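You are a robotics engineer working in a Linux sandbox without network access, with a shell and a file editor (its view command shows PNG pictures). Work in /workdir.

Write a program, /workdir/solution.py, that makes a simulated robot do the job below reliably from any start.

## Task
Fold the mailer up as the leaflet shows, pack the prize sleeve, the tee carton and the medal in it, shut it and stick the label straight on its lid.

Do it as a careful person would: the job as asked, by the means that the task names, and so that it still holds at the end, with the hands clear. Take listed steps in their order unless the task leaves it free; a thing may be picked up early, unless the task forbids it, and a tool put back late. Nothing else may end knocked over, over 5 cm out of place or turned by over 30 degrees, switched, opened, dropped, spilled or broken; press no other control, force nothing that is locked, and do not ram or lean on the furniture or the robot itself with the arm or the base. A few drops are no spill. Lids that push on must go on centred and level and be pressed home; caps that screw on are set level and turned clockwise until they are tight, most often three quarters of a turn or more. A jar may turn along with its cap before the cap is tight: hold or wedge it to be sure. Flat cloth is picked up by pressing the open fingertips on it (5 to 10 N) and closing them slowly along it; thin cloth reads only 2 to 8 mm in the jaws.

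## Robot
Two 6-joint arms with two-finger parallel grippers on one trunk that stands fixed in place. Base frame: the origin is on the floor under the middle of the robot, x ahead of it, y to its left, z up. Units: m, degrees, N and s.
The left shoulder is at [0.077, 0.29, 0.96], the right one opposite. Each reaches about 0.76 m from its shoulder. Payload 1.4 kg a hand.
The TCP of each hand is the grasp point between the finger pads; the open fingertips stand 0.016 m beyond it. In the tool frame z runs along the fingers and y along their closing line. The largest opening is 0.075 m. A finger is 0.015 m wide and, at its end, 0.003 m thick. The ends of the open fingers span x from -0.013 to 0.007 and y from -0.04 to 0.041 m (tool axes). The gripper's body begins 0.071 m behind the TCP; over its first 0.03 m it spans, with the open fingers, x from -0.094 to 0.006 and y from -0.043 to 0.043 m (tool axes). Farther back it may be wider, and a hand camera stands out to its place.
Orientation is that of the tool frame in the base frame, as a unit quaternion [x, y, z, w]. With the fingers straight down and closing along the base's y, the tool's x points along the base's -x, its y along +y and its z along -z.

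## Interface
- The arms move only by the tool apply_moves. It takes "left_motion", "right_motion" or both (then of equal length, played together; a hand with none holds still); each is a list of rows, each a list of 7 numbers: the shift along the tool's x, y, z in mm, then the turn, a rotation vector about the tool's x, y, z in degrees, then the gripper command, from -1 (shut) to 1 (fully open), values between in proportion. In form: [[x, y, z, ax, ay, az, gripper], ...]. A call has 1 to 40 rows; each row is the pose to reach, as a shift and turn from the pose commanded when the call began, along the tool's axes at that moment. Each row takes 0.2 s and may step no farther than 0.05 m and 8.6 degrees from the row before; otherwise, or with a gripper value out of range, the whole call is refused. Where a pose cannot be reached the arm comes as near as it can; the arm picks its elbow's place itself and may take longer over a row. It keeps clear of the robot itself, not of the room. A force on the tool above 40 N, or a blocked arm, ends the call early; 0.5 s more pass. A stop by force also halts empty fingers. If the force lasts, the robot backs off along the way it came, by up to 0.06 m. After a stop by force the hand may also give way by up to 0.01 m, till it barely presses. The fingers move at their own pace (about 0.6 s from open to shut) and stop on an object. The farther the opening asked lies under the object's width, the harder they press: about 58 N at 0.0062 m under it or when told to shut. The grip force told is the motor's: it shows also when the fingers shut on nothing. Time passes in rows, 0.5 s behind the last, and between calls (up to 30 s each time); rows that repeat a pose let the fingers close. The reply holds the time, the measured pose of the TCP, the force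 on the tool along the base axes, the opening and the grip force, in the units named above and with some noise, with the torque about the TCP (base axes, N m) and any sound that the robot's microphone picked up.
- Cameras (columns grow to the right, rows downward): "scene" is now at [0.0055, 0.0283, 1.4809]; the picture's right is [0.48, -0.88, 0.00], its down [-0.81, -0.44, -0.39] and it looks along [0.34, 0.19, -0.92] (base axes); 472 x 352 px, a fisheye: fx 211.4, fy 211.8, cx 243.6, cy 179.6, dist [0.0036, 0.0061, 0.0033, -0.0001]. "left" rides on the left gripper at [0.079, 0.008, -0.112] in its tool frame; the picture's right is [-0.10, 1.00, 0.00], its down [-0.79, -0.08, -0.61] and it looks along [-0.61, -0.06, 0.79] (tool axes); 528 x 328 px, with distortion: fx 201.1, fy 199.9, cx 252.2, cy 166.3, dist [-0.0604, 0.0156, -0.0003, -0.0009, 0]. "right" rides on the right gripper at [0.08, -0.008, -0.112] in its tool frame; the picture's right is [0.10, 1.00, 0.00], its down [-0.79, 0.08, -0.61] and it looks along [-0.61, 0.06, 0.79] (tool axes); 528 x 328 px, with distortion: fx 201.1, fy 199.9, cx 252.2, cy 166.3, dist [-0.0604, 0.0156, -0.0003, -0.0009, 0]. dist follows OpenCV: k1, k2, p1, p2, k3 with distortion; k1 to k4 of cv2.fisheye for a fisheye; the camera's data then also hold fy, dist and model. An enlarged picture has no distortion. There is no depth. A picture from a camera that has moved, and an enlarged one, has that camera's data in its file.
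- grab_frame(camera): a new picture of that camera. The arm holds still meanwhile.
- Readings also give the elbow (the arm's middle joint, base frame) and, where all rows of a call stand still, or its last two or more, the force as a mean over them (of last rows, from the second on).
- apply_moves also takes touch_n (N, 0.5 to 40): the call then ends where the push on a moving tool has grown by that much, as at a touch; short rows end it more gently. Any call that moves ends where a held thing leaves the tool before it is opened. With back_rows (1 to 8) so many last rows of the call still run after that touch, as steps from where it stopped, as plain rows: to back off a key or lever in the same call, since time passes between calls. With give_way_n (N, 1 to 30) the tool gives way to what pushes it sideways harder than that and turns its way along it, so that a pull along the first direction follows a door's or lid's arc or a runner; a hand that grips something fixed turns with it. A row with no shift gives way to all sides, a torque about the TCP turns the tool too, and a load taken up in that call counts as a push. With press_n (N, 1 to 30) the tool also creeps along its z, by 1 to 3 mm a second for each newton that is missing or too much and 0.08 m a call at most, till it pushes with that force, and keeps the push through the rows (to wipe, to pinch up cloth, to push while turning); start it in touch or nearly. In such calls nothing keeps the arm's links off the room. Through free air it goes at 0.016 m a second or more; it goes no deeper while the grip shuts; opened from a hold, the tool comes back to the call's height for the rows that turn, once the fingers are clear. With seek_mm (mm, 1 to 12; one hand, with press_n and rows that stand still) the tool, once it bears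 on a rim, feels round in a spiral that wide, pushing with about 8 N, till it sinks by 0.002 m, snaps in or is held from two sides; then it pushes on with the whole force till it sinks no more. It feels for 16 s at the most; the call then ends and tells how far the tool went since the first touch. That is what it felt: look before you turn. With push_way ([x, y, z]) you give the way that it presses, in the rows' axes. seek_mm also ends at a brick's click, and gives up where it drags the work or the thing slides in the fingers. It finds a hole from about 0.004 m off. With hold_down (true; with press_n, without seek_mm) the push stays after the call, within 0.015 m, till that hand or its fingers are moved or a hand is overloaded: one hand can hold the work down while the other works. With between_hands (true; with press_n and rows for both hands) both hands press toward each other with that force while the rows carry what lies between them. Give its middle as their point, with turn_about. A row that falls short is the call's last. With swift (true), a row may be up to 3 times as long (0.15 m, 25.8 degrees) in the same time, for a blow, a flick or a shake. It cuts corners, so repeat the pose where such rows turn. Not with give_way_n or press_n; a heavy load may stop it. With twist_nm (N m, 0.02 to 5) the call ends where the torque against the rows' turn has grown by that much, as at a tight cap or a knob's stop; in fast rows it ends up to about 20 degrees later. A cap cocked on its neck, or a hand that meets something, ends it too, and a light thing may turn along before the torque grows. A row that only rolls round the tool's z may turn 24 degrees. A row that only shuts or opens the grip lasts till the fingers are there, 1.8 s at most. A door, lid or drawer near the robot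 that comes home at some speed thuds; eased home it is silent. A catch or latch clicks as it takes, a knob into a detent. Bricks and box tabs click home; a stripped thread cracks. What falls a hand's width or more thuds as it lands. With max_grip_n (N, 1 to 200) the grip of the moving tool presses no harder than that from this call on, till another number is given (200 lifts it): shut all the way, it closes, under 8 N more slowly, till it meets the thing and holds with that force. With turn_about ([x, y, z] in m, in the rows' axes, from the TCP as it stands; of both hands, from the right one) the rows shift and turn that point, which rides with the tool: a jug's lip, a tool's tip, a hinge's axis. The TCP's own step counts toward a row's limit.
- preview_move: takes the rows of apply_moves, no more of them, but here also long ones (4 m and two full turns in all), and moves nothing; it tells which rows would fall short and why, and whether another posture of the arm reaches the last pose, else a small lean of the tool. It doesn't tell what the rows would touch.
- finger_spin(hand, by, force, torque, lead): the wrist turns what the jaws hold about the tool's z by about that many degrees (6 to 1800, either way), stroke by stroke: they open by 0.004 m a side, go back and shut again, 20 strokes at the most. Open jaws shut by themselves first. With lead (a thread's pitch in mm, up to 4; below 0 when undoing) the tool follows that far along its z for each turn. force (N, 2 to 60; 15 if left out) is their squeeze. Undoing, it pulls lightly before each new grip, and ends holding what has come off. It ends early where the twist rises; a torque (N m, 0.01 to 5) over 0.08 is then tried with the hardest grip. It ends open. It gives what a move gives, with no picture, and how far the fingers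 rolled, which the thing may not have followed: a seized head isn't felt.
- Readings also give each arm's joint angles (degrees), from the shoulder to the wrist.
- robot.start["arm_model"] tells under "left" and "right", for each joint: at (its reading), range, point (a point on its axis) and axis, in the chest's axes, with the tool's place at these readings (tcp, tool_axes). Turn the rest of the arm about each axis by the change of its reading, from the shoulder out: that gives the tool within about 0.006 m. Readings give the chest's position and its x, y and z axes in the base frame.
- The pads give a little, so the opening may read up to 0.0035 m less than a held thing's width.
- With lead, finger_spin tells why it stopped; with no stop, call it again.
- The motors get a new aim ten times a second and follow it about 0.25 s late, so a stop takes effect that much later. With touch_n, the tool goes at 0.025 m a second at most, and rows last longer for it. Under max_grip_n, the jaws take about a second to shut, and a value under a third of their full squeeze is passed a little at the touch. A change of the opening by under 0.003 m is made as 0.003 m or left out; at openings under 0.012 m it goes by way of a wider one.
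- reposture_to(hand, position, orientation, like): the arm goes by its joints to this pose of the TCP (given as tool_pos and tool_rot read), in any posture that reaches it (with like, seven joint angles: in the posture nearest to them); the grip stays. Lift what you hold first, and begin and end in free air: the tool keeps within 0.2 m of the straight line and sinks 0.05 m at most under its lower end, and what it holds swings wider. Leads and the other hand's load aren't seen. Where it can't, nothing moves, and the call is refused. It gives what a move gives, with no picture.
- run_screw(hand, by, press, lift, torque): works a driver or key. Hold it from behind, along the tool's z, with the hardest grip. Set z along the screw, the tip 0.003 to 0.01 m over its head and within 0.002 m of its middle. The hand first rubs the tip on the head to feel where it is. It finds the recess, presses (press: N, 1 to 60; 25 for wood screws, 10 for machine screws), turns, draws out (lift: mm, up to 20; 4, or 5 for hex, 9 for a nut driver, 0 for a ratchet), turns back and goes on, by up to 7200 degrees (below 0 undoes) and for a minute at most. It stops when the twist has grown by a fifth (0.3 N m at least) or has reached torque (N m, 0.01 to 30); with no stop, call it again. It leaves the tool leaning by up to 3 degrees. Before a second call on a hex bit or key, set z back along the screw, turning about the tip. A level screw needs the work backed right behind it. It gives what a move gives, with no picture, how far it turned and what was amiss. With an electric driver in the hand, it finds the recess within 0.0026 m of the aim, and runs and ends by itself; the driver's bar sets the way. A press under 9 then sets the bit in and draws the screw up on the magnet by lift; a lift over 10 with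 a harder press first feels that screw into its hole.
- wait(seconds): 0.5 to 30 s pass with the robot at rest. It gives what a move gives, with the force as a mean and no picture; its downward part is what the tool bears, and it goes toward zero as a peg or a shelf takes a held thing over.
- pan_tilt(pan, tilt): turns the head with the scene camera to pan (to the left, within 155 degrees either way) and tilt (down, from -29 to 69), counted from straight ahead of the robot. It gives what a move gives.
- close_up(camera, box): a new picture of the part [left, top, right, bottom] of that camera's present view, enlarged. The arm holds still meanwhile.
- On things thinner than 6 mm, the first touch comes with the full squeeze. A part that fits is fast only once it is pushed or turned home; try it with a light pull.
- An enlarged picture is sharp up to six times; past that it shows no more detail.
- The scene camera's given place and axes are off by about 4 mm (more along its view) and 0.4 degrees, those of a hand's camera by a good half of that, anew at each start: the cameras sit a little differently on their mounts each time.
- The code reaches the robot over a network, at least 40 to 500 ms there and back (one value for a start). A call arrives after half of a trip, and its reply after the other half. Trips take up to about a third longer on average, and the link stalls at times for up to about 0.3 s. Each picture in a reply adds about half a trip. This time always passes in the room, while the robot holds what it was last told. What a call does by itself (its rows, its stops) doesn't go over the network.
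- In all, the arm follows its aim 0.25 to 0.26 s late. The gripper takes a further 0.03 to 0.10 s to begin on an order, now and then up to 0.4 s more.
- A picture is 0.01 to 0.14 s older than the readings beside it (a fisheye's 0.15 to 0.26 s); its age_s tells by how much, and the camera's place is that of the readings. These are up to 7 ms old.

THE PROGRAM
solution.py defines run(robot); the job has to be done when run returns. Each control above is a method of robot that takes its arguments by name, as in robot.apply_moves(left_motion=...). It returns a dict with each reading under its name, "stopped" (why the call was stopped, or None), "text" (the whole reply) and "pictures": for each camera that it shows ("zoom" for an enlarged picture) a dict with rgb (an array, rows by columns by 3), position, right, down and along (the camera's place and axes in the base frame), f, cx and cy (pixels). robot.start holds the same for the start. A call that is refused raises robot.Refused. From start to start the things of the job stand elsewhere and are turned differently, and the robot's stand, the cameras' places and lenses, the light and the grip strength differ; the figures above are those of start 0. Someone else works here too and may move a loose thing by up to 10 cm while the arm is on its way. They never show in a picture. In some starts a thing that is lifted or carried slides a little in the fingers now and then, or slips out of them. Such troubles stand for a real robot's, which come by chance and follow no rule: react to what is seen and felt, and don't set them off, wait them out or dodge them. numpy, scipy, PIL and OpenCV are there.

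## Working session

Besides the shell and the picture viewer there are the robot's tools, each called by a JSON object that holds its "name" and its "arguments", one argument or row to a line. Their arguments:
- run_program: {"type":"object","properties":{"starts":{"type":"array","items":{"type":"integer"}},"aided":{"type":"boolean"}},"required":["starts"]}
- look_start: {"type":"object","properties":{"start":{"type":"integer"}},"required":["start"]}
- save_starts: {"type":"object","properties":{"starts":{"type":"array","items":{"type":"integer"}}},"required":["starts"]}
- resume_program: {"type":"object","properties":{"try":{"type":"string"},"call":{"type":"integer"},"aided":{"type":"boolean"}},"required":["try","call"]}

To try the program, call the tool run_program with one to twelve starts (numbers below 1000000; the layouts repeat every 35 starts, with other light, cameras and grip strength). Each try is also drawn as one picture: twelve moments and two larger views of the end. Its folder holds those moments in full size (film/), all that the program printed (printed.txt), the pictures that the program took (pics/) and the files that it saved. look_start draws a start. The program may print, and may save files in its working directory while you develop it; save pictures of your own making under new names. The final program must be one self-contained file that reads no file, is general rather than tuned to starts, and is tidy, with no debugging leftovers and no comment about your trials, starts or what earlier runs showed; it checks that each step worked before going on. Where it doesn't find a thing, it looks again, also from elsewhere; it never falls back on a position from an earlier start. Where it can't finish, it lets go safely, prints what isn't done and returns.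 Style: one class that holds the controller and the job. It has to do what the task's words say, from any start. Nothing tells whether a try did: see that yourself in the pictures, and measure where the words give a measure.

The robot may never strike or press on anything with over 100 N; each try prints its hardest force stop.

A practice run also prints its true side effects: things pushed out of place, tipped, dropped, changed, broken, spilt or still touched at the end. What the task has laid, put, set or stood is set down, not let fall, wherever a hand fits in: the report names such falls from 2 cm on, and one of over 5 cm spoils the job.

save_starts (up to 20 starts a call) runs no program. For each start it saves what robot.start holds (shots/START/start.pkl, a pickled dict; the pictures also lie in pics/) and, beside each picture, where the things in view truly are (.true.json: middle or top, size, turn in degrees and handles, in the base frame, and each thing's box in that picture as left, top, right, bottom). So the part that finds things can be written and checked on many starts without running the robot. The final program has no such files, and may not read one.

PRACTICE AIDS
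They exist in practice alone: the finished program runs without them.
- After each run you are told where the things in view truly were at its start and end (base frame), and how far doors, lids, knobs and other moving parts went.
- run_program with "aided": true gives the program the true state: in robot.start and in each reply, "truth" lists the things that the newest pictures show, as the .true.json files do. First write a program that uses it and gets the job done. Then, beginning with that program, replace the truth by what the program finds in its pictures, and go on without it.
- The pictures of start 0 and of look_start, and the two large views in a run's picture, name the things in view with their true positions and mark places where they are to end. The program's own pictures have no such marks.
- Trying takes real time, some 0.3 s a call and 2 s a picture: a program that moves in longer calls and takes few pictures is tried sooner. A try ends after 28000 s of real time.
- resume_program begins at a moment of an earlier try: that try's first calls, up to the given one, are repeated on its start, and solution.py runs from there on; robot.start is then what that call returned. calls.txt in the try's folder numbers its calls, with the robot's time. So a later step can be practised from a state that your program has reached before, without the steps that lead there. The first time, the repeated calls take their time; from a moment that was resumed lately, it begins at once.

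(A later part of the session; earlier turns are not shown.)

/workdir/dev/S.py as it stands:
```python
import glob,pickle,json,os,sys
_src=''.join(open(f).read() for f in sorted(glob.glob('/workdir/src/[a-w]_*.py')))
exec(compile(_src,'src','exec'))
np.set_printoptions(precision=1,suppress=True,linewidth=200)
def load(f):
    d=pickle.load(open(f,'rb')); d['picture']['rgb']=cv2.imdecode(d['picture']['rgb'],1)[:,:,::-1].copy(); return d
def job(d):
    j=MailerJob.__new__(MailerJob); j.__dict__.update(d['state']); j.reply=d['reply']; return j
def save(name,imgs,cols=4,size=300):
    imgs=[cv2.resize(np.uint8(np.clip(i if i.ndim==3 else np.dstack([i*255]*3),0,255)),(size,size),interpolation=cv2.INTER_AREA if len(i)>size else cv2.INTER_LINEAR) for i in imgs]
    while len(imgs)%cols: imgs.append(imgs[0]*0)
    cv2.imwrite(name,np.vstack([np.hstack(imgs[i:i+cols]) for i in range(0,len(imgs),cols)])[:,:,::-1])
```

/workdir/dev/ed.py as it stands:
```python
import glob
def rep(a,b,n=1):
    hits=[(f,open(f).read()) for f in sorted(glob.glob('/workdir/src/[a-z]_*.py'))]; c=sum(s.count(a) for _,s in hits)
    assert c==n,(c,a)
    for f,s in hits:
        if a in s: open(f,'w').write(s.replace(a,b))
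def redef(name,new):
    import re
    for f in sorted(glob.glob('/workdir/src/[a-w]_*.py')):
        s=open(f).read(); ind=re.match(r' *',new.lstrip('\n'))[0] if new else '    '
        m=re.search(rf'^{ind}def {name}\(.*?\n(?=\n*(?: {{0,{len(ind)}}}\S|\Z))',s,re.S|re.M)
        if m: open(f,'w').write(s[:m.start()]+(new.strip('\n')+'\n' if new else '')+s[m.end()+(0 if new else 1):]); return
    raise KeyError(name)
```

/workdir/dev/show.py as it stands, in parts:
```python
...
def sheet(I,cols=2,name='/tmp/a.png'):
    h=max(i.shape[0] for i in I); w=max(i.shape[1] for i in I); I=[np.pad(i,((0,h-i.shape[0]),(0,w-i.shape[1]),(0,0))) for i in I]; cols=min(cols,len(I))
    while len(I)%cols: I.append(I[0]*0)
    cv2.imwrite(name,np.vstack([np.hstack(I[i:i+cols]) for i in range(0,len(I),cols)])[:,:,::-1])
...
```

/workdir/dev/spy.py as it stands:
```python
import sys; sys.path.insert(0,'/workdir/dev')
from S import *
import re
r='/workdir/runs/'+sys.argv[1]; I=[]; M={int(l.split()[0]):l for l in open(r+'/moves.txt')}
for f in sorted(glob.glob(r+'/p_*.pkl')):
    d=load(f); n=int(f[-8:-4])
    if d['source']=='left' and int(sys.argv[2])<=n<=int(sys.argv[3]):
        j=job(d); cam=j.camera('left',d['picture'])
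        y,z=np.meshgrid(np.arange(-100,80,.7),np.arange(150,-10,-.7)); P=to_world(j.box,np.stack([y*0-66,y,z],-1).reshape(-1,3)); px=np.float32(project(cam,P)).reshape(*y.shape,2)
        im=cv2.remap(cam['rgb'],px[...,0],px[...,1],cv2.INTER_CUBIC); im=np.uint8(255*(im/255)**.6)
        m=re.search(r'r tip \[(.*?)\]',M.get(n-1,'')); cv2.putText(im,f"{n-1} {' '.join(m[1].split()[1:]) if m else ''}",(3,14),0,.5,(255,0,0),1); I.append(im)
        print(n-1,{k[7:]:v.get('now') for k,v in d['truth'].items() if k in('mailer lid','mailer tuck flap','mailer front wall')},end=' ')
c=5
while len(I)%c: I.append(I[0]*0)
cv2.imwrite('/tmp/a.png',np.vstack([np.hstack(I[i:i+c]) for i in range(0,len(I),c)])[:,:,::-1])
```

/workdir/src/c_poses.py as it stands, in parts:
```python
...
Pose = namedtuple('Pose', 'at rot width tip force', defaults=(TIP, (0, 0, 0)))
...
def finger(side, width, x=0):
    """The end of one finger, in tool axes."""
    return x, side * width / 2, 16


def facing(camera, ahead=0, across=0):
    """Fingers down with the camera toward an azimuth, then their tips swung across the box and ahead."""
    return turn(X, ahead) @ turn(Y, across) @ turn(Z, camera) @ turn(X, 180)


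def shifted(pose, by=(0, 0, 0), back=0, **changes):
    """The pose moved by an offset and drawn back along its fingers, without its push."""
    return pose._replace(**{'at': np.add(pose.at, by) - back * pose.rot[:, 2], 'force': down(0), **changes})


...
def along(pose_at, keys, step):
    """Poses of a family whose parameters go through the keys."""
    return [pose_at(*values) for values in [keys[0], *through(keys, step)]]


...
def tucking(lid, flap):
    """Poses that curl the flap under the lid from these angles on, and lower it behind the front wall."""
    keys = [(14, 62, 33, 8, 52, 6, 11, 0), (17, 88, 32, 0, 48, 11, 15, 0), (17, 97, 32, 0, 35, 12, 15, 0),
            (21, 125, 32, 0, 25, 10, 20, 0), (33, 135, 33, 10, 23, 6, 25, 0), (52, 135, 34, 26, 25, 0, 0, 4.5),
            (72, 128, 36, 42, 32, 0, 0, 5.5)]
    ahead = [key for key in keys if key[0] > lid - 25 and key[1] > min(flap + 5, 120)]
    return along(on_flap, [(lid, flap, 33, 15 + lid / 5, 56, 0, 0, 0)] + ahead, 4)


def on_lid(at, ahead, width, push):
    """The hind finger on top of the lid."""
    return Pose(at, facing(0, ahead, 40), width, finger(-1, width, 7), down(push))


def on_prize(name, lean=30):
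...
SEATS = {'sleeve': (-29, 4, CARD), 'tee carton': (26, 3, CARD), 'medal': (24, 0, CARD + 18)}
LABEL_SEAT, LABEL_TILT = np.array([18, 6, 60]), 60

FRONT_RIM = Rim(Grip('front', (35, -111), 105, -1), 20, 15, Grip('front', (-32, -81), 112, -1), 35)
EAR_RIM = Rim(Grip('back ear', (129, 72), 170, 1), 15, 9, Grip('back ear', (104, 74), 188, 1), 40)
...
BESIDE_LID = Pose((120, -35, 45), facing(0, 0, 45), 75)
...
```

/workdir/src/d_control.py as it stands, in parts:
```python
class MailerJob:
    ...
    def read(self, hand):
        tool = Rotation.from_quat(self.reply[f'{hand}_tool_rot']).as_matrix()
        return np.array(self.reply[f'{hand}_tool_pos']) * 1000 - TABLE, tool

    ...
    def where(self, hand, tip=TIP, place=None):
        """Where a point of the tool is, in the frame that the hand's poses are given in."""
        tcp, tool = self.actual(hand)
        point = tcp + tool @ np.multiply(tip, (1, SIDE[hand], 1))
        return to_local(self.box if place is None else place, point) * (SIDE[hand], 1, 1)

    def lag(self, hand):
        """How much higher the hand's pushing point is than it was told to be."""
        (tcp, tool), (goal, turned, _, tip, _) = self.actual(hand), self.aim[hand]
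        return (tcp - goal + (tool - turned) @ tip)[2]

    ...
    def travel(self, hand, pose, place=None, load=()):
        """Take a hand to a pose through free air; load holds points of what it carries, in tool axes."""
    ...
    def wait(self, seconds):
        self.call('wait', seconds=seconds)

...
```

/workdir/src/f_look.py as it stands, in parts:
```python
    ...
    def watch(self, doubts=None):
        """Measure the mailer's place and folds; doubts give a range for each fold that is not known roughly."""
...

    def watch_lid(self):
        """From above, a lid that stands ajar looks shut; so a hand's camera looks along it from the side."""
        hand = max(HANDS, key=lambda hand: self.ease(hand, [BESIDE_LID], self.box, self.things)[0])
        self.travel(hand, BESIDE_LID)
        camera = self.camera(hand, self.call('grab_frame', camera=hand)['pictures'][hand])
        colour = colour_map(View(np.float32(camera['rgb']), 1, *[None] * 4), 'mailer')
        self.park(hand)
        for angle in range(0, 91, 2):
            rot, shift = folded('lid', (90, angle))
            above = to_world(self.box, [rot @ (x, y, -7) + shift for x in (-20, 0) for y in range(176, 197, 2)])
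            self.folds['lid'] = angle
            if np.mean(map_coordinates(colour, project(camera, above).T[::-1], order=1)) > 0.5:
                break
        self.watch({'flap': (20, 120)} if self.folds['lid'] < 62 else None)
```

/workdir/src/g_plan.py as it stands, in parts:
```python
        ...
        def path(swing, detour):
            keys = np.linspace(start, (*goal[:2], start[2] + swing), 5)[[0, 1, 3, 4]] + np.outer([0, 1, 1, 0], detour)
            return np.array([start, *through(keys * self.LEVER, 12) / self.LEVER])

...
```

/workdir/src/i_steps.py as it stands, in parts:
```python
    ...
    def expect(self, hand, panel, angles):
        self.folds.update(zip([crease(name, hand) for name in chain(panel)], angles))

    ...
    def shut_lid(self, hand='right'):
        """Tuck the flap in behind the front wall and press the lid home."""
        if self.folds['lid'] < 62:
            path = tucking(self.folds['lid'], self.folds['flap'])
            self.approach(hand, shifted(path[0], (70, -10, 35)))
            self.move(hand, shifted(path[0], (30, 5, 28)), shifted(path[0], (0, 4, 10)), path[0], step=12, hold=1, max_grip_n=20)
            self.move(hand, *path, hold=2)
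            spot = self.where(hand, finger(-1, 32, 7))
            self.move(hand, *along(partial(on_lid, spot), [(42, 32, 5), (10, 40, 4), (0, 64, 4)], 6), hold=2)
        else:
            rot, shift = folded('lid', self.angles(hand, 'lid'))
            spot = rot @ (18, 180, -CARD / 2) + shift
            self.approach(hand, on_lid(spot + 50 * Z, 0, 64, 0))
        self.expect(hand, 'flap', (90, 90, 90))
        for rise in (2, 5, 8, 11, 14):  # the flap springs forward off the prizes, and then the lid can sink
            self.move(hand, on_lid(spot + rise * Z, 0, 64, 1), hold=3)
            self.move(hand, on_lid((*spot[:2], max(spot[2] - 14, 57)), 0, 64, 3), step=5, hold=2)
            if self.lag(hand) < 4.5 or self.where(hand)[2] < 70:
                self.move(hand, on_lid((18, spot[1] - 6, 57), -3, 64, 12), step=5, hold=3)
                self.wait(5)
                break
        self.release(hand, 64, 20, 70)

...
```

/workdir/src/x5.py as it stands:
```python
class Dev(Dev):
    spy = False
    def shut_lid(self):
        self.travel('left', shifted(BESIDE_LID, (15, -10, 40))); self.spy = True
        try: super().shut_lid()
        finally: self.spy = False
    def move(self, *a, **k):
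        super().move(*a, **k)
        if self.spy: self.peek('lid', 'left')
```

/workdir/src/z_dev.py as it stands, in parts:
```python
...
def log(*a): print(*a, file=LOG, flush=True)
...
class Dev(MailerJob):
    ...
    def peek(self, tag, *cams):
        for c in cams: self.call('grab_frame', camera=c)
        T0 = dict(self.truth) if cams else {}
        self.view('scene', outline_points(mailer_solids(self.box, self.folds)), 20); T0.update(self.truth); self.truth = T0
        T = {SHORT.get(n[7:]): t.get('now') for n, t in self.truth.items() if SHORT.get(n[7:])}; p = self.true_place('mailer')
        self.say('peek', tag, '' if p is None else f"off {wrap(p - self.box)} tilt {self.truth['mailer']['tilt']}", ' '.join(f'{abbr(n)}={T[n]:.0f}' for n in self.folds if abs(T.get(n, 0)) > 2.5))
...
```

View /tmp/a.png

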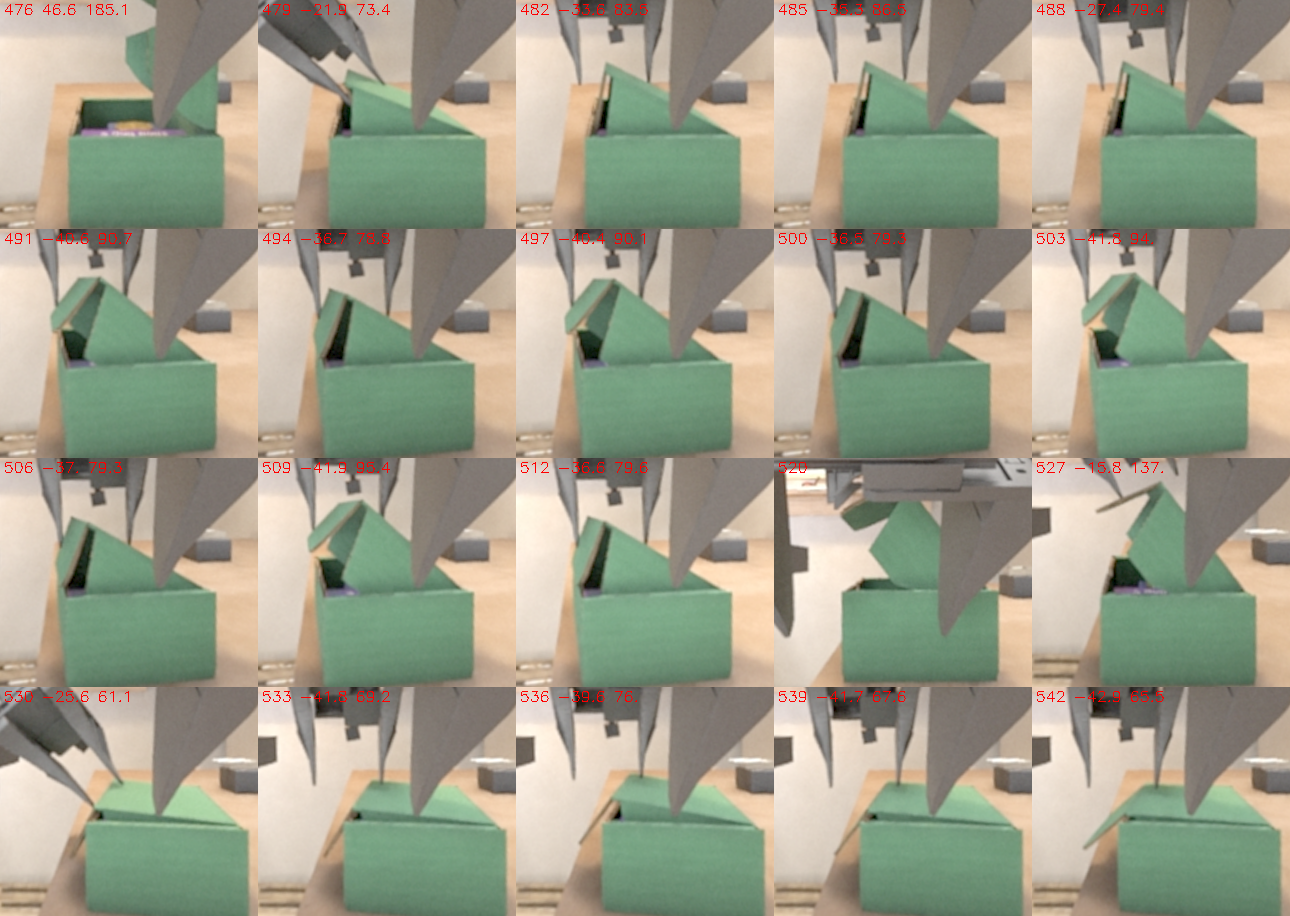

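```bash
cd /workdir && cat > /tmp/e.py <<'E'
exec(open('/workdir/dev/ed.py').read())
redef('on_lid','''
def on_lid(at, ahead, width, push):
    """The hind finger on top of the lid, pushing a little toward the front so that it does not slide down the slope."""
    return Pose(at, facing(0, ahead, 40), width, finger(-1, width, 7), (0, -push / 5, -push))
''')
rep("""    ahead = [key for key in keys if key[0] > lid - 25 and key[1] > min(flap + 5, 120)]
    return along(on_flap, [(lid, flap, 33, 15 + lid / 5, 56, 0, 0, 0)] + ahead, 4)""",
"""    keys = np.array([(0, flap, 33, 15, 56, 0, 0, 0)] + [key for key in keys if key[1] > min(flap + 5, 120)])
    keys[:, 0] = np.maximum(keys[:, 0], np.minimum(keys[:, 0] + lid, max(lid, 52)))
    keys[:, 3] = np.maximum(keys[:, 3], keys[:, 0] + keys[:, 1] / 2 - 94)
    return along(on_flap, keys, 4)""")
rep("""            spot = self.where(hand, finger(-1, 32, 7))
""","""            spot = self.where(hand, finger(-1, 32, 7)) - 2 * Z
""")
rep("""        for rise in (2, 5, 8, 11, 14):  # the flap springs forward off the prizes, and then the lid can sink
            self.move(hand, on_lid(spot + rise * Z, 0, 64, 1), hold=3)
            self.move(hand, on_lid((*spot[:2], max(spot[2] - 14, 57)), 0, 64, 3), step=5, hold=2)
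            if self.lag(hand) < 4.5 or self.where(hand)[2] < 70:""",
"""        up = np.array([0, 0.3, 1])
        for rise in (0, 4, 7, 10, 13):  # the flap springs forward off the prizes, and then the lid can sink
            self.move(hand, on_lid(spot + rise * up, 0, 64, 2), hold=3)
            self.move(hand, on_lid(spot - min(spot[2] - 57, 12) * up, 0, 64, 7), step=4, hold=2)
            if self.lag(hand) < 5 or self.where(hand)[2] < 68:""")
E
python3 /tmp/e.py; dev/mk tries=1 from=098_91:472:17 x=x5.py
```

```text
(no output)
```

{"name": "resume_program", "arguments": {
  "try": "098_start91",
  "call": 472,
  "aided": true
}}

```text
start 91: the program ran to its end; ended at 1138 s after 31 calls; force stops 0; side effects: none; picture: runs/100_start91/film.png
truly, at the start (base frame, m): mailer middle [0.458, -0.062, 0.741], turned -129.0 degrees; prize sleeve middle [0.539, 0.241, 0.761], turned -96.0 degrees; mailer inside top [0.461, -0.065, 0.743], turned -129.0 degrees; tee carton middle [0.639, 0.233, 0.749], turned 119.0 degrees; medal middle [0.442, -0.421, 0.749], turned 148.0 degrees; label middle [0.638, -0.351, 0.804], turned -92.0 degrees; mailer right inner wall middle [0.348, -0.198, 0.741], turned to -0.0 degrees (shut 90.0, open 0.0); mailer right wall top middle [0.368, -0.174, 0.741], turned to -0.0 degrees (shut 90.0, open 0.0); mailer right outer wall middle [0.388, -0.149, 0.741], turned to -0.0 degrees (shut 90.0, open 0.0); mailer right front ear middle [0.335, -0.093, 0.741], turned to -0.0 degrees (shut 90.0, open 0.0); mailer right back ear middle [0.454, -0.189, 0.741], turned to 0.0 degrees (shut 90.0, open 0.0); mailer right lid wing middle [0.519, -0.23, 0.741], turned to 0.0 degrees (shut 90.0, open 0.0); mailer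 front wall middle [0.398, -0.014, 0.741], turned to 0.0 degrees (shut 90.0, open 0.0); mailer back wall middle [0.518, -0.111, 0.741], turned to -0.0 degrees (shut 90.0, open 0.0); mailer lid middle [0.577, -0.158, 0.741], turned to -0.0 degrees (shut 90.0, open 0.0); mailer tuck flap middle [0.634, -0.203, 0.741], turned to -0.0 degrees (shut 90.0, open 0.0)
truly, at the end (base frame, m): mailer middle [0.403, 0.025, 0.741], turned -88.0 degrees; label middle [0.638, -0.351, 0.804], turned -92.0 degrees; mailer left wall top middle [0.4, 0.105, 0.798], turned to 94.8 degrees (shut 90.0, open 0.0); mailer left front ear middle [0.371, 0.104, 0.769], turned to 89.4 degrees (shut 90.0, open 0.0); mailer left outer wall middle [0.399, 0.108, 0.77], turned to 89.5 degrees (shut 90.0, open 0.0); mailer left inner wall middle [0.4, 0.101, 0.77], turned to 84.4 degrees (shut 90.0, open 0.0); mailer left lid wing middle [0.401, 0.097, 0.776], turned to 88.9 degrees (shut 90.0, open 0.0)
truly, parts that move: mailer right inner wall turns from 90 (shut) to 0 (open) degrees: -0 at the start, -0 to 84.5 on the way, 84.5 at the end; mailer right wall top turns from 90 (shut) to 0 (open) degrees: -0 at the start, -0 to 94.8 on the way, 94.8 at the end; mailer right outer wall turns from 90 (shut) to 0 (open) degrees: -0 at the start, -0 to 89.5 on the way, 89.5 at the end; mailer right front ear turns from 90 (shut) to 0 (open) degrees: -0 at the start, -0 to 89.4 on the way, 89.4 at the end; mailer right back ear turns from 90 (shut) to 0 (open) degrees: 0 at the start, 0 to 0 on the way, 0 at the end; mailer right lid wing turns from 90 (shut) to 0 (open) degrees: 0 at the start, 0 to 88.9 on the way, 88.9 at the end; mailer front wall turns from 90 (shut) to 0 (open) degrees: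 0 at the start, 0 to 89.5 on the way, 89.1 at the end; mailer back wall turns from 90 (shut) to 0 (open) degrees: -0 at the start, -0 to 91.3 on the way, 91.3 at the end
halt at 16
```

```bash
cd /workdir && cat > dev/lid <<'E'
#!/usr/bin/env python3
import sys,re,glob
r=sorted(glob.glob('/workdir/runs/*'))[-1] if len(sys.argv)<2 else '/workdir/runs/'+sys.argv[1]
o=[]
for l in open(r+'/moves.txt'):
    if 'shut_lid>move' in l: o.append((int(l.split()[0]),'\n'+l.split()[0]+' '+l[l.index('r tip'):].strip()))
for l in open(r+'/log.txt'):
    m=re.match(r'\[(\d+) ',l)
    if m and('peek' in l or 'watch' in l): o.append((int(m[1]),' | '+' '.join(re.findall(r'off \[.*?\]|watch|\b[FLT]=\S+',l))))
print(''.join(s for _,s in sorted(o)))
E
chmod +x dev/lid; dev/lid
```

```text
476 r tip [ 11.9  46.1 184.7] lag [0.5 0.8 1.6] w 55.6 F [1. 1. 1.] | off [ 0.6 -0.5  0.1] F=90 T=58
479 r tip [ 12.  -21.4  73.3] lag [-0.   0.6  6.7] w 30.5 F [-2. -1.  9.] | off [2.6 0.5 1.1] F=90 L=68 T=136
482 r tip [ 14.2 -37.4  82.1] lag [ 1.3 -1.9 -1. ] w 64.0 F [2. 1. 2.] | off [-0.4 -0.5  0.1] F=90 L=66 T=105
485 r tip [ 13.1 -37.7  82.5] lag [ 0.9 -0.8 -0.6] w 63.7 F [ 1. -0.  2.] | off [-0.4 -0.5  0.1] F=90 L=66 T=105
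488 r tip [ 17.8 -54.   61.8] lag [-10.8  -6.5  -9.2] w 63.7 F [2. 1. 3.] | off [-8.4 -5.5 -3.9] F=89 L=90 T=90
491 r tip [ 19.1 -55.3  60.8] lag [-9.9 -7.1 -2.1] w 63.7 F [ 0. -2. 13.] | off [-8.4 -5.5 -3.9] F=89 L=92 T=88 | watch F=89 L=92 T=89 | watch F=89 L=92 T=89
```

```bash
cd /workdir && sed -i 's|(0, -push / 5, -push)|(0, -push / 10, -push)|' src/c_poses.py && cat > src/x5.py <<'E'
class Dev(Dev):
    spy = False; first = True
    def shut_lid(self):
        self.travel('left', shifted(BESIDE_LID, (15, -10, 40))); self.spy = True; self.k = 0
        try: super().shut_lid()
        finally: self.spy = self.first = False
    def move(self, hand, *a, **k):
        if self.spy and not self.first and len(a) > 14:
            for i in range(0, len(a), 6): super().move(hand, *a[i:i + 6]); self.peek('lid', 'left')
            return
        super().move(hand, *a, **k)
        if self.spy:
            self.k += 1
            if self.first and self.k == 3: raise RuntimeError('test')
            if not self.first: self.peek('lid', 'left')
E
dev/mk tries=2 from=098_91:472:17 x=x5.py
```

```text
(no output)
```

{"name": "resume_program", "arguments": {
  "try": "098_start91",
  "call": 472,
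  "aided": true
}}

```text
start 91: the program ran to its end; ended at 1185 s after 63 calls; force stops 0; side effects: none; picture: runs/101_start91/film.png
truly, at the start (base frame, m): mailer middle [0.458, -0.062, 0.741], turned -129.0 degrees; prize sleeve middle [0.539, 0.241, 0.761], turned -96.0 degrees; mailer inside top [0.461, -0.065, 0.743], turned -129.0 degrees; tee carton middle [0.639, 0.233, 0.749], turned 119.0 degrees; medal middle [0.442, -0.421, 0.749], turned 148.0 degrees; label middle [0.638, -0.351, 0.804], turned -92.0 degrees; mailer right inner wall middle [0.348, -0.198, 0.741], turned to -0.0 degrees (shut 90.0, open 0.0); mailer right wall top middle [0.368, -0.174, 0.741], turned to -0.0 degrees (shut 90.0, open 0.0); mailer right outer wall middle [0.388, -0.149, 0.741], turned to -0.0 degrees (shut 90.0, open 0.0); mailer right front ear middle [0.335, -0.093, 0.741], turned to -0.0 degrees (shut 90.0, open 0.0); mailer right back ear middle [0.454, -0.189, 0.741], turned to 0.0 degrees (shut 90.0, open 0.0); mailer right lid wing middle [0.519, -0.23, 0.741], turned to 0.0 degrees (shut 90.0, open 0.0); mailer front wall middle [0.398, -0.014, 0.741], turned to 0.0 degrees (shut 90.0, open 0.0); mailer back wall middle [0.518, -0.111, 0.741], turned to -0.0 degrees (shut 90.0, open 0.0); mailer lid middle [0.577, -0.158, 0.741], turned to -0.0 degrees (shut 90.0, open 0.0); mailer tuck flap middle [0.634, -0.203, 0.741], turned to -0.0 degrees (shut 90.0, open 0.0)
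truly, at the end (base frame, m): mailer middle [0.415, 0.03, 0.741], turned -84.0 degrees; label middle [0.638, -0.351, 0.804], turned -92.0 degrees; mailer left wall top middle [0.406, 0.109, 0.798], turned to 94.8 degrees (shut 90.0, open 0.0); mailer left front ear middle [0.378, 0.106, 0.769], turned to 89.4 degrees (shut 90.0, open 0.0); mailer left outer wall middle [0.406, 0.113, 0.77], turned to 89.5 degrees (shut 90.0, open 0.0); mailer left inner wall middle [0.407, 0.105, 0.77], turned to 84.5 degrees (shut 90.0, open 0.0); mailer left lid wing middle [0.409, 0.102, 0.776], turned to 88.9 degrees (shut 90.0, open 0.0)
truly, parts that move: mailer right inner wall turns from 90 (shut) to 0 (open) degrees: -0 at the start, -0 to 84.5 on the way, 84.5 at the end; mailer right wall top turns from 90 (shut) to 0 (open) degrees: -0 at the start, -0 to 94.8 on the way, 94.8 at the end; mailer right outer wall turns from 90 (shut) to 0 (open) degrees: -0 at the start, -0 to 89.5 on the way, 89.5 at the end; mailer right front ear turns from 90 (shut) to 0 (open) degrees: -0 at the start, -0 to 89.4 on the way, 89.4 at the end; mailer right back ear turns from 90 (shut) to 0 (open) degrees: 0 at the start, 0 to 0 on the way, 0 at the end; mailer right lid wing turns from 90 (shut) to 0 (open) degrees: 0 at the start, 0 to 88.9 on the way, 88.9 at the end; mailer front wall turns from 90 (shut) to 0 (open) degrees: 0 at the start, 0 to 89.5 on the way, 89.1 at the end; mailer back wall turns from 90 (shut) to 0 (open) degrees: -0 at the start, -0 to 91.3 on the way, 91.3 at the end
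retry 489 shutting the lid : test
halt at 16
```

```bash
cd /workdir && dev/lid; python3 dev/spy.py 101_start91 487 546 >/dev/null
```

```text
476 r tip [ 11.9  45.8 186. ] lag [0.2 0.8 2.8] w 55.6 F [ 1.  1. -0.]
477 r tip [ 11.9 -21.8  73.3] lag [-0.4  0.6  6.8] w 32.1 F [-3. -2.  9.]
478 r tip [ 13.8 -34.6  82.3] lag [ 4.2 -1.3 -0.8] w 64.5 F [0. 0. 2.] | watch F=89 L=38 T=56 | watch F=89 L=30 T=78
493 r tip [ 12.   -6.3 145.5] lag [-0.8  0.6  3.1] w 55.9 F [0. 0. 0.] | off [-0.4 -1.3  0.2] F=90 L=37 T=76
496 r tip [ 14.9 -13.3 105.4] lag [ 7.1 -1.7  0.5] w 47.0 F [-2. -2.  1.] | off [ 3.6 -0.3  2.2] F=90 L=47 T=94
499 r tip [ 13.5 -12.7 100.8] lag [ 9.5 -0.1  1.3] w 30.5 F [-2. -1.  2.] | off [8.6 0.7 4.2] F=90 L=50 T=109
502 r tip [ 16.  -13.3  93.5] lag [ 5.3 -2.8 -0.3] w 25.4 F [1. 0. 2.] | off [10.6  0.7  4.2] F=90 L=58 T=124
505 r tip [ 15.3 -16.1  88.4] lag [-0.9 -2.5 -2.9] w 22.1 F [0. 0. 3.] | off [11.6  0.7  5.2] F=90 L=62 T=131
508 r tip [ 15.2 -19.2  82.8] lag [-1.1 -2.5 -0.3] w 27.0 F [ 0. -2.  7.] | off [12.6  2.7  5.2] F=90 L=65 T=120
511 r tip [ 11.2 -16.2  78.4] lag [ 4.8  1.7 11.6] w 32.1 F [-3. -3. 10.] | off [14.6  5.7  5.2] F=90 L=65 T=121
514 r tip [ 15.9 -35.   83.6] lag [-1.1 -4.3 -4.8] w 63.7 F [-0.  0.  2.] | off [11.6  3.7  4.2] F=90 L=69 T=104
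517 r tip [ 14.8 -35.2  85.7] lag [-1.4 -3.2 -2.8] w 63.7 F [ 0. -0. -0.] | off [11.6  3.7  4.2] F=90 L=68 T=104
520 r tip [ 19.4 -48.2  65. ] lag [-10.1  -8.2 -11.3] w 63.7 F [2. 1. 4.] | off [ 6.6 -0.3  2.2] F=89 L=87 T=92
523 r tip [ 20.8 -49.1  60.2] lag [-8.9 -8.3 -2.6] w 63.7 F [-2. -2. 14.] | off [ 5.6 -1.3  2.2] F=89 L=92 T=88 | watch F=89 L=92 T=89 | watch F=89 L=92 T=88
```

```bash
cd /workdir && python3 - <<'E'
s=open('/workdir/src/x5.py').read()
s=s.replace("if self.first and self.k == 3: raise RuntimeError('test')","""if self.first and self.k == 3:
                super().move(hand, on_lid((18, 22, 112), 0, 64, 0), hold=4); super().move(hand, on_lid((18, 2, 85), 0, 64, 3), on_lid((18, -5, 57), 0, 64, 12), step=5); self.wait(5)
                raise RuntimeError('test')""").replace('len(a) > 14','len(a) > 12')
open('/workdir/src/x5.py','w').write(s)
E
dev/mk tries=2 from=098_91:472:17 x=x5.py
```

```text
(no output)
```

{"name": "resume_program", "arguments": {
  "try": "098_start91",
  "call": 472,
  "aided": true
}}

```text
start 91: the program ran to its end; ended at 1194 s after 67 calls; force stops 0; side effects: none; picture: runs/102_start91/film.png
truly, at the start (base frame, m): mailer middle [0.458, -0.062, 0.741], turned -129.0 degrees; prize sleeve middle [0.539, 0.241, 0.761], turned -96.0 degrees; mailer inside top [0.461, -0.065, 0.743], turned -129.0 degrees; tee carton middle [0.639, 0.233, 0.749], turned 119.0 degrees; medal middle [0.442, -0.421, 0.749], turned 148.0 degrees; label middle [0.638, -0.351, 0.804], turned -92.0 degrees; mailer right inner wall middle [0.348, -0.198, 0.741], turned to -0.0 degrees (shut 90.0, open 0.0); mailer right wall top middle [0.368, -0.174, 0.741], turned to -0.0 degrees (shut 90.0, open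 0.0); mailer right outer wall middle [0.388, -0.149, 0.741], turned to -0.0 degrees (shut 90.0, open 0.0); mailer right front ear middle [0.335, -0.093, 0.741], turned to -0.0 degrees (shut 90.0, open 0.0); mailer right back ear middle [0.454, -0.189, 0.741], turned to 0.0 degrees (shut 90.0, open 0.0); mailer right lid wing middle [0.519, -0.23, 0.741], turned to 0.0 degrees (shut 90.0, open 0.0); mailer front wall middle [0.398, -0.014, 0.741], turned to 0.0 degrees (shut 90.0, open 0.0); mailer back wall middle [0.518, -0.111, 0.741], turned to -0.0 degrees (shut 90.0, open 0.0); mailer lid middle [0.577, -0.158, 0.741], turned to -0.0 degrees (shut 90.0, open 0.0); mailer tuck flap middle [0.634, -0.203, 0.741], turned to -0.0 degrees (shut 90.0, open 0.0)
truly, at the end (base frame, m): mailer middle [0.413, 0.033, 0.741], turned -90.0 degrees; prize sleeve middle [0.413, 0.067, 0.764], turned -1.0 degrees; medal middle [0.419, 0.005, 0.77], turned 179.0 degrees; label middle [0.638, -0.351, 0.804], turned -92.0 degrees; mailer left wall top middle [0.413, 0.113, 0.798], turned to 94.8 degrees (shut 90.0, open 0.0); mailer left lid wing middle [0.41, 0.105, 0.809], turned to 88.0 degrees (shut 90.0, open 0.0); mailer left front ear middle [0.386, 0.113, 0.768], turned to 89.4 degrees (shut 90.0, open 0.0); mailer left outer wall middle [0.413, 0.116, 0.77], turned to 89.5 degrees (shut 90.0, open 0.0); mailer left inner wall middle [0.413, 0.109, 0.77], turned to 84.5 degrees (shut 90.0, open 0.0)
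truly, parts that move: mailer right inner wall turns from 90 (shut) to 0 (open) degrees: -0 at the start, -0 to 84.5 on the way, 84.5 at the end; mailer right wall top turns from 90 (shut) to 0 (open) degrees: -0 at the start, -0 to 94.8 on the way, 94.7 at the end; mailer right outer wall turns from 90 (shut) to 0 (open) degrees: -0 at the start, -0 to 89.5 on the way, 89.5 at the end; mailer right front ear turns from 90 (shut) to 0 (open) degrees: -0 at the start, -0 to 89.4 on the way, 89.4 at the end; mailer right back ear turns from 90 (shut) to 0 (open) degrees: 0 at the start, 0 to 0 on the way, 0 at the end; mailer right lid wing turns from 90 (shut) to 0 (open) degrees: 0 at the start, 0 to 88.8 on the way, 88 at the end; mailer front wall turns from 90 (shut) to 0 (open) degrees: 0 at the start, 0 to 91.4 on the way, 90.9 at the end; mailer back wall turns from 90 (shut) to 0 (open) degrees: -0 at the start, -0 to 91.4 on the way, 91.3 at the end
retry 490 shutting the lid : the mailer was not recognised
retry 539 shutting the lid : the lid stands ajar
halt at 16
```

```bash
cd /workdir && dev/lid; python3 dev/spy.py 102_start91 487 546 >/dev/null
```

```text
476 r tip [ 12.3  45.4 187.5] lag [-0.1  0.3  4.3] w 55.6 F [1. 0. 1.]
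477 r tip [ 11.8 -21.3  73.8] lag [0.1 0.8 7.2] w 31.9 F [-0. -1.  6.]
478 r tip [ 13.9 -34.3  83. ] lag [ 4.1 -1.5 -0.7] w 64.3 F [ 0. -0.  3.]
479 r tip [ 11.6 -11.9 118.8] lag [-2.   0.8  2.3] w 64.3 F [-1. -0. -1.]
480 r tip [ 19.  -38.5  63.1] lag [-0.9 -6.2  1.8] w 64.3 F [-0. -2. 14.]
481 r tip [ 19.1 -38.7  62.8] lag [-1.  -6.3  1.6] w 64.3 F [-0. -2. 14.] | watch F=90 T=57 | watch watch
494 r tip [ 12.2  44.1 185.1] lag [-1.4  0.3  2. ] w 55.9 F [ 1. -1.  1.] | off [5.6 0.5 2.1] F=91 L=53 T=59
497 r tip [ 16.7  19.5 154. ] lag [-2.1 -3.9 -6.3] w 49.7 F [-1.  0.  0.] | off [5.6 0.5 2.1] L=53 T=59
500 r tip [ 20.5  11.1 129.9] lag [  3.3  -7.1 -11.6] w 38.9 F [-4. -1. -1.] | off [5.6 0.5 2.1] L=53 T=59
503 r tip [ 21.    5.2 117. ] lag [ -0.1  -7.9 -12.6] w 27.8 F [0. 0. 0.] | off [5.6 0.5 2.1] L=53 T=59
506 r tip [ 22.2  -0.5 100.1] lag [  0.2  -9.  -14.2] w 24.8 F [3. 1. 1.] | off [5.6 0.5 2.1] F=91 L=60 T=59
509 r tip [ 21.3 -17.8  84.2] lag [ -5.2  -8.7 -12.7] w 24.8 F [3. 1. 0.] | off [5.6 0.5 2.1] F=91 L=77 T=59
512 r tip [ 15.7 -20.5  78.6] lag [-0.1 -2.9  3.7] w 30.2 F [0. 0. 5.] | off [6.6 2.5 2.1] F=91 L=85 T=54
515 r tip [  9.8 -14.4  80.9] lag [ 6.4  3.4 14. ] w 32.7 F [-2. -2.  9.] | off [14.6  8.5  0.1] F=91 L=86 T=51
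518 r tip [ 18.3 -39.   80. ] lag [ -6.1  -8.5 -10.9] w 63.7 F [-0. -0.  0.] | off [ 1.6  1.5 -4.9] F=91 L=70 T=62
521 r tip [ 15.4 -35.7  85.3] lag [-3.1 -5.4 -5.6] w 63.7 F [-0.  1.  0.] | off [ 1.6  1.5 -4.9] F=91 L=64 T=62
524 r tip [ 17.8 -47.   67. ] lag [-10.3  -8.3 -11.8] w 63.7 F [1. 0. 4.] | off [-1.4 -0.5 -6.9] F=91 L=84 T=62
527 r tip [ 18.8 -47.   66. ] lag [-8.6 -6.7  3.1] w 63.5 F [-2. -2. 15.] | off [-1.4 -0.5 -6.9] F=91 L=86 T=52 | watch F=91 L=75 T=90 | watch F=91 L=56 T=89
```

```bash
cd /workdir && W=120 dev/lg 102_start91 481 492; cat > /tmp/a9.py <<'E'
import sys; sys.path.insert(0,'/workdir/dev')
from S import *
from show import sheet
I=[];F=[]
for f in sorted(glob.glob('/workdir/runs/09[7-9]_*/p_0[45]*.pkl')+glob.glob('/workdir/runs/10*/p_0[45]*.pkl')):
    d=pickle.load(open(f,'rb'))
    if d['source']!='scene' and d['stack'].endswith('watch_lid'):
        d=load(f); im=np.ascontiguousarray(d['picture']['rgb'][60:290,150:390][::-1,::-1]); cv2.putText(im,f[14:-4].replace('start',''),(2,12),0,.45,(255,0,0)); I.append(im); F.append(f)
pickle.dump(F,open('/tmp/lids.pkl','wb')); print(len(F)); sheet(I[::2][-12:]+I[-4:-1],5)
E
python3 /tmp/a9.py; sed -n 1,97p src/b_vision.py | grep -v '^$' | sed -n 22,85p
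```

```text
490 watch [411.4 30.5 -84.1] m0.40 err [-5.6 -0.5 -2.1] F=90 B=89 T=57 Lo=89 Ro=89 Lt=83(95) Rt=84 Li=95(84) Ri=95 Lfe=8
490 FAILED shutting the lid : the mailer was not recognised / test ['watch', 'watch']
490 == STEP 16 shutting the lid
22
    steps = (np.arange(count) + 0.5) * pitch
    grid = np.stack([*np.meshgrid(corner[0] + steps, corner[1] + steps), np.zeros((count, count))], -1)
    pixels = np.clip(project(camera, grid), -10, 5000).astype(np.float32)
    rgb = cv2.remap(camera['rgb'].astype(np.float32), pixels[..., 0], pixels[..., 1], cv2.INTER_LINEAR)
    inside = ((pixels > 1) & (pixels < np.array(camera['rgb'].shape[1::-1]) - 2)).all(-1)
    rays, (centres, radii) = grid[2::4, 2::4] - eye, spheres
    tangent = norm(centres - eye) ** 2 - radii ** 2
    hidden = (rays / norm(rays)[..., None] @ (centres - eye)[tangent > 0].T > np.sqrt(tangent[tangent > 0])).any(-1)
    return View(rgb, np.float32(inside & ~hidden.repeat(4, 0).repeat(4, 1)), eye, corner, pitch, camera['f'])
def shadow(eye, points):
    """Where the rays from the eye through the points meet the table."""
    points = np.asarray(points, float)
    return eye[:2] + (points[..., :2] - eye[:2]) * eye[2] / np.maximum(eye[2] - points[..., 2:], 10)
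def shrink(image, factor):
    return cv2.resize(image, None, fx=1 / factor, fy=1 / factor, interpolation=cv2.INTER_AREA)
def disc(view, radius):
    return cv2.getStructuringElement(cv2.MORPH_ELLIPSE, (round(radius / view.pitch) * 2 + 1,) * 2)
def colour_map(view, thing):
    """How much each pixel looks like the thing, from 0 to 1."""
    red, green, blue = np.moveaxis(cv2.GaussianBlur(view.rgb, (0, 0), 0.6), -1, 0) + 4
    def above(a, b, ratio, softness):
        return np.clip(np.log(a / b / ratio) / softness + 0.5, 0, 1)
    brown = (view.seen > 0) & (red > 1.15 * green) & (green > blue)
    table = [np.median(channel[brown]) if brown.any() else 100 for channel in (red, green, blue)]
    red, green, blue = red / table[0], green / table[1], blue / table[2]
    if thing == 'mailer':
        return above(green, red, 1.38, 0.45) * above(green, blue, 0.7, 0.1)
    if thing == 'table':
        return above(red, blue, 0.8, 0.1) * above(blue, red, 0.7, 0.1) * above(green, blue, 0.8, 0.1)
    if thing == 'sleeve':
        colour = above(blue, green, 1.6, 0.4) * above(red, green, 0.85, 0.1)
    elif thing == 'tee carton':
        colour = above(red, green, 1.3, 0.25) * above(red, blue, 1.3, 0.2)
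    elif thing == 'medal':
        gold = above(green, blue, 1.45, 0.3) * above(green, red, 0.8, 0.1) * above(red, green, 0.85, 0.1)
        case = above(blue, red, 1.5, 0.3) * above(blue, green, 1.18, 0.1) * above(green, red, 1.08, 0.1)
        colour = np.maximum(gold, case * cv2.dilate(gold, disc(view, 25)))
    else:
        bright = min(2.05 if thing == 'label' else 1.6, 220 / table[2])
        colour = above(blue, 1, bright, 0.3) * above(red, 1, 1.15, 0.1) * above(green, red, 0.95, 0.1)
    return cv2.morphologyEx(colour, cv2.MORPH_CLOSE, disc(view, 6))
def render(view, solids, coarse):
    """The share of each pixel, at a coarser pitch, that the solids' printed faces cover."""
    fine = 4
    canvas = np.zeros((len(view.seen) // coarse * fine,) * 2, np.uint8)
    for solid in sorted(solids, key=lambda faces: -norm(faces[0][0].mean(0) - view.eye)):
        for face, printed in solid:
            corners = (shadow(view.eye, face) - view.corner) * fine / coarse / view.pitch - 0.5
            if cv2.contourArea(corners.astype(np.float32), oriented=True) > 0:
                cv2.fillPoly(canvas, [np.round(corners * 16).astype(np.int32)], 255 * printed, shift=4)
    return shrink(canvas, fine) / np.float32(255)
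def missing(view, name, place, base=0):
    """Whether the view shows that a prize is not at this place."""
    top = render(view, [thing_solids(name, place, base)[0][:1]], 1) * view.seen
    return np.sum(top * colour_map(view, name)) < 0.3 * np.sum(top)
```

View /tmp/a.png

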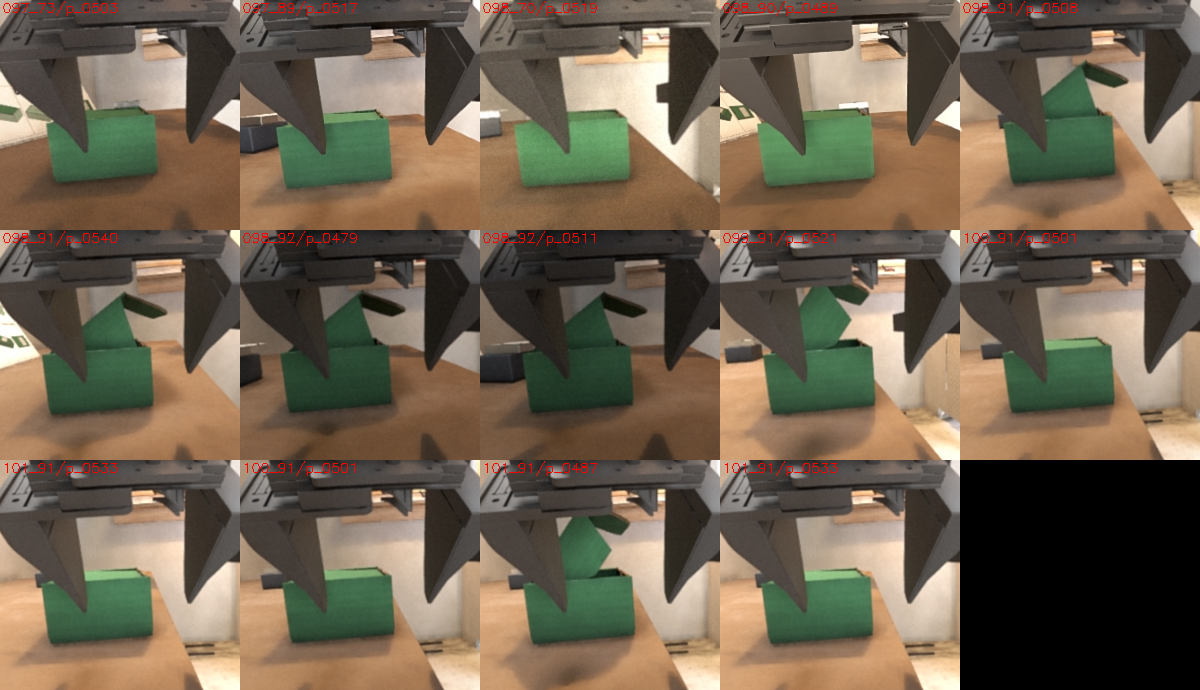

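```bash
cd /workdir && cat > /tmp/e.py <<'E'
exec(open('/workdir/dev/ed.py').read())
rep("""        self.watch({'flap': (20, 120)} if self.folds['lid'] < 62 else None)""",
"""        self.folds['flap'] = 58 if self.folds['lid'] < TUCKED else 90
        self.watch({'flap': (20, 100)})""")
rep("        if self.folds['lid'] < 62:\n","        if self.folds['lid'] < TUCKED:\n")
rep("LABEL_SEAT, LABEL_TILT = np.array([18, 6, 60]), 60\n","LABEL_SEAT, LABEL_TILT = np.array([18, 6, 60]), 60\nTUCKED = 64  # from this angle of the lid on, the flap is behind the front wall\n")
rep("""            self.move(hand, *path, hold=2)
            spot""","""            self.expect(hand, 'flap', (90, 90, 90))
            self.move(hand, *path, hold=2)
            spot""")
rep("""        self.expect(hand, 'flap', (90, 90, 90))
        up =""","""        up =""")
E
python3 /tmp/e.py; dev/mk tries=2 from=098_91:472:17 x=x5.py
```

```text
(no output)
```

{"name": "resume_program", "arguments": {
  "try": "098_start91",
  "call": 472,
  "aided": true
}}

```text
start 91: the program ran to its end; ended at 1196 s after 64 calls; force stops 0; side effects: none; picture: runs/103_start91/film.png
truly, at the start (base frame, m): mailer middle [0.458, -0.062, 0.741], turned -129.0 degrees; prize sleeve middle [0.539, 0.241, 0.761], turned -96.0 degrees; mailer inside top [0.461, -0.065, 0.743], turned -129.0 degrees; tee carton middle [0.639, 0.233, 0.749], turned 119.0 degrees; medal middle [0.442, -0.421, 0.749], turned 148.0 degrees; label middle [0.638, -0.351, 0.804], turned -92.0 degrees; mailer right inner wall middle [0.348, -0.198, 0.741], turned to -0.0 degrees (shut 90.0, open 0.0); mailer right wall top middle [0.368, -0.174, 0.741], turned to -0.0 degrees (shut 90.0, open 0.0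); mailer right outer wall middle [0.388, -0.149, 0.741], turned to -0.0 degrees (shut 90.0, open 0.0); mailer right front ear middle [0.335, -0.093, 0.741], turned to -0.0 degrees (shut 90.0, open 0.0); mailer right back ear middle [0.454, -0.189, 0.741], turned to 0.0 degrees (shut 90.0, open 0.0); mailer right lid wing middle [0.519, -0.23, 0.741], turned to 0.0 degrees (shut 90.0, open 0.0); mailer front wall middle [0.398, -0.014, 0.741], turned to 0.0 degrees (shut 90.0, open 0.0); mailer back wall middle [0.518, -0.111, 0.741], turned to -0.0 degrees (shut 90.0, open 0.0); mailer lid middle [0.577, -0.158, 0.741], turned to -0.0 degrees (shut 90.0, open 0.0); mailer tuck flap middle [0.634, -0.203, 0.741], turned to -0.0 degrees (shut 90.0, open 0.0)
truly, at the end (base frame, m): mailer middle [0.444, 0.039, 0.741], turned -71.0 degrees; prize sleeve middle [0.432, 0.072, 0.764], turned 19.0 degrees; medal middle [0.456, 0.014, 0.77], turned -162.0 degrees; label middle [0.638, -0.351, 0.804], turned -92.0 degrees; mailer left wall top middle [0.418, 0.115, 0.798], turned to 94.8 degrees (shut 90.0, open 0.0); mailer left lid wing middle [0.418, 0.107, 0.809], turned to 88.0 degrees (shut 90.0, open 0.0); mailer left outer wall middle [0.417, 0.118, 0.77], turned to 89.5 degrees (shut 90.0, open 0.0); mailer left front ear middle [0.392, 0.106, 0.768], turned to 89.4 degrees (shut 90.0, open 0.0); mailer left inner wall middle [0.419, 0.112, 0.77], turned to 84.5 degrees (shut 90.0, open 0.0)
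truly, parts that move: mailer right inner wall turns from 90 (shut) to 0 (open) degrees: -0 at the start, -0 to 84.5 on the way, 84.5 at the end; mailer right wall top turns from 90 (shut) to 0 (open) degrees: -0 at the start, -0 to 94.8 on the way, 94.7 at the end; mailer right outer wall turns from 90 (shut) to 0 (open) degrees: -0 at the start, -0 to 89.6 on the way, 89.5 at the end; mailer right front ear turns from 90 (shut) to 0 (open) degrees: -0 at the start, -0 to 89.4 on the way, 89.4 at the end; mailer right back ear turns from 90 (shut) to 0 (open) degrees: 0 at the start, 0 to 0 on the way, 0 at the end; mailer right lid wing turns from 90 (shut) to 0 (open) degrees: 0 at the start, 0 to 88.8 on the way, 88 at the end; mailer front wall turns from 90 (shut) to 0 (open) degrees: 0 at the start, 0 to 91.4 on the way, 90.9 at the end; mailer back wall turns from 90 (shut) to 0 (open) degrees: -0 at the start, -0 to 91.4 on the way, 91.2 at the end
retry 490 shutting the lid : test
retry 536 shutting the lid : the lid stands ajar
halt at 16
```

```bash
cd /workdir && dev/lid | tail -n +7
```

```text
481 r tip [ 18.5 -38.5  62.7] lag [-1.  -5.7  1.5] w 64.5 F [ 0. -2. 15.] | watch F=91 L=64 T=90 | watch F=91 L=53 T=58
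494 r tip [ 13.4 -33.7 115.4] lag [ 0.  -0.7  1.3] w 55.9 F [-1. -1. -0.] | off [-0.1 -1.   0.4] F=91 L=54 T=59
497 r tip [ 13.7 -24.5 103.9] lag [ 4.3 -0.5  2.4] w 50.0 F [-1. -0. -0.] | off [-0.1 -1.   0.4] F=91 L=55 T=80
500 r tip [ 15.2 -14.3  94.5] lag [12.9 -0.9  0.8] w 38.1 F [2. 1. 1.] | off [16.9  3.   8.4] F=91 L=59 T=83
503 r tip [ 18.  -15.1  90.4] lag [ 8.4 -4.2 -0.6] w 29.7 F [ 2.  1. -0.] | off [19.9  3.   9.4] F=91 L=65 T=84
506 r tip [ 20.2 -14.4  83.3] lag [ 2.5 -6.9 -6.6] w 22.7 F [1. 1. 0.] | off [25.9  5.  12.4] F=91 L=72 T=82
509 r tip [ 22.1 -22.5  76.9] lag [ -5.9  -9.7 -12.3] w 25.9 F [1. 0. 0.] | off [25.9  5.  12.4] F=91 L=76 T=76
512 r tip [ 19.9 -27.3  59.9] lag [-4.7 -7.5 -6. ] w 32.1 F [ 0. -0.  4.] | off [25.9  5.  12.4] F=91 L=85 T=60
515 r tip [ 21.5 -42.9  67.4] lag [ 1.4 -1.3 -1.9] w 64.3 F [ 0. -0.  2.] | off [27.9  5.  12.4] F=91 L=85 T=58
518 r tip [ 21.3 -42.7  69.5] lag [ 1.6 -1.1  0.2] w 64.3 F [1. 0. 0.] | off [27.9  5.  12.4] F=91 L=84 T=59
521 r tip [ 21.4 -45.2  65.1] lag [ 1.4 -1.2  3.6] w 64.3 F [ 1. -1.  8.] | off [27.9  5.  12.4] F=91 L=86 T=50
524 r tip [ 21.6 -46.7  64.9] lag [ 3.9 -8.1  2.1] w 64.3 F [ 0. -2. 12.] | off [27.9  5.  12.4] F=91 L=86 T=44 | watch F=91 L=78 T=90 | watch F=91 L=54 T=61
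```

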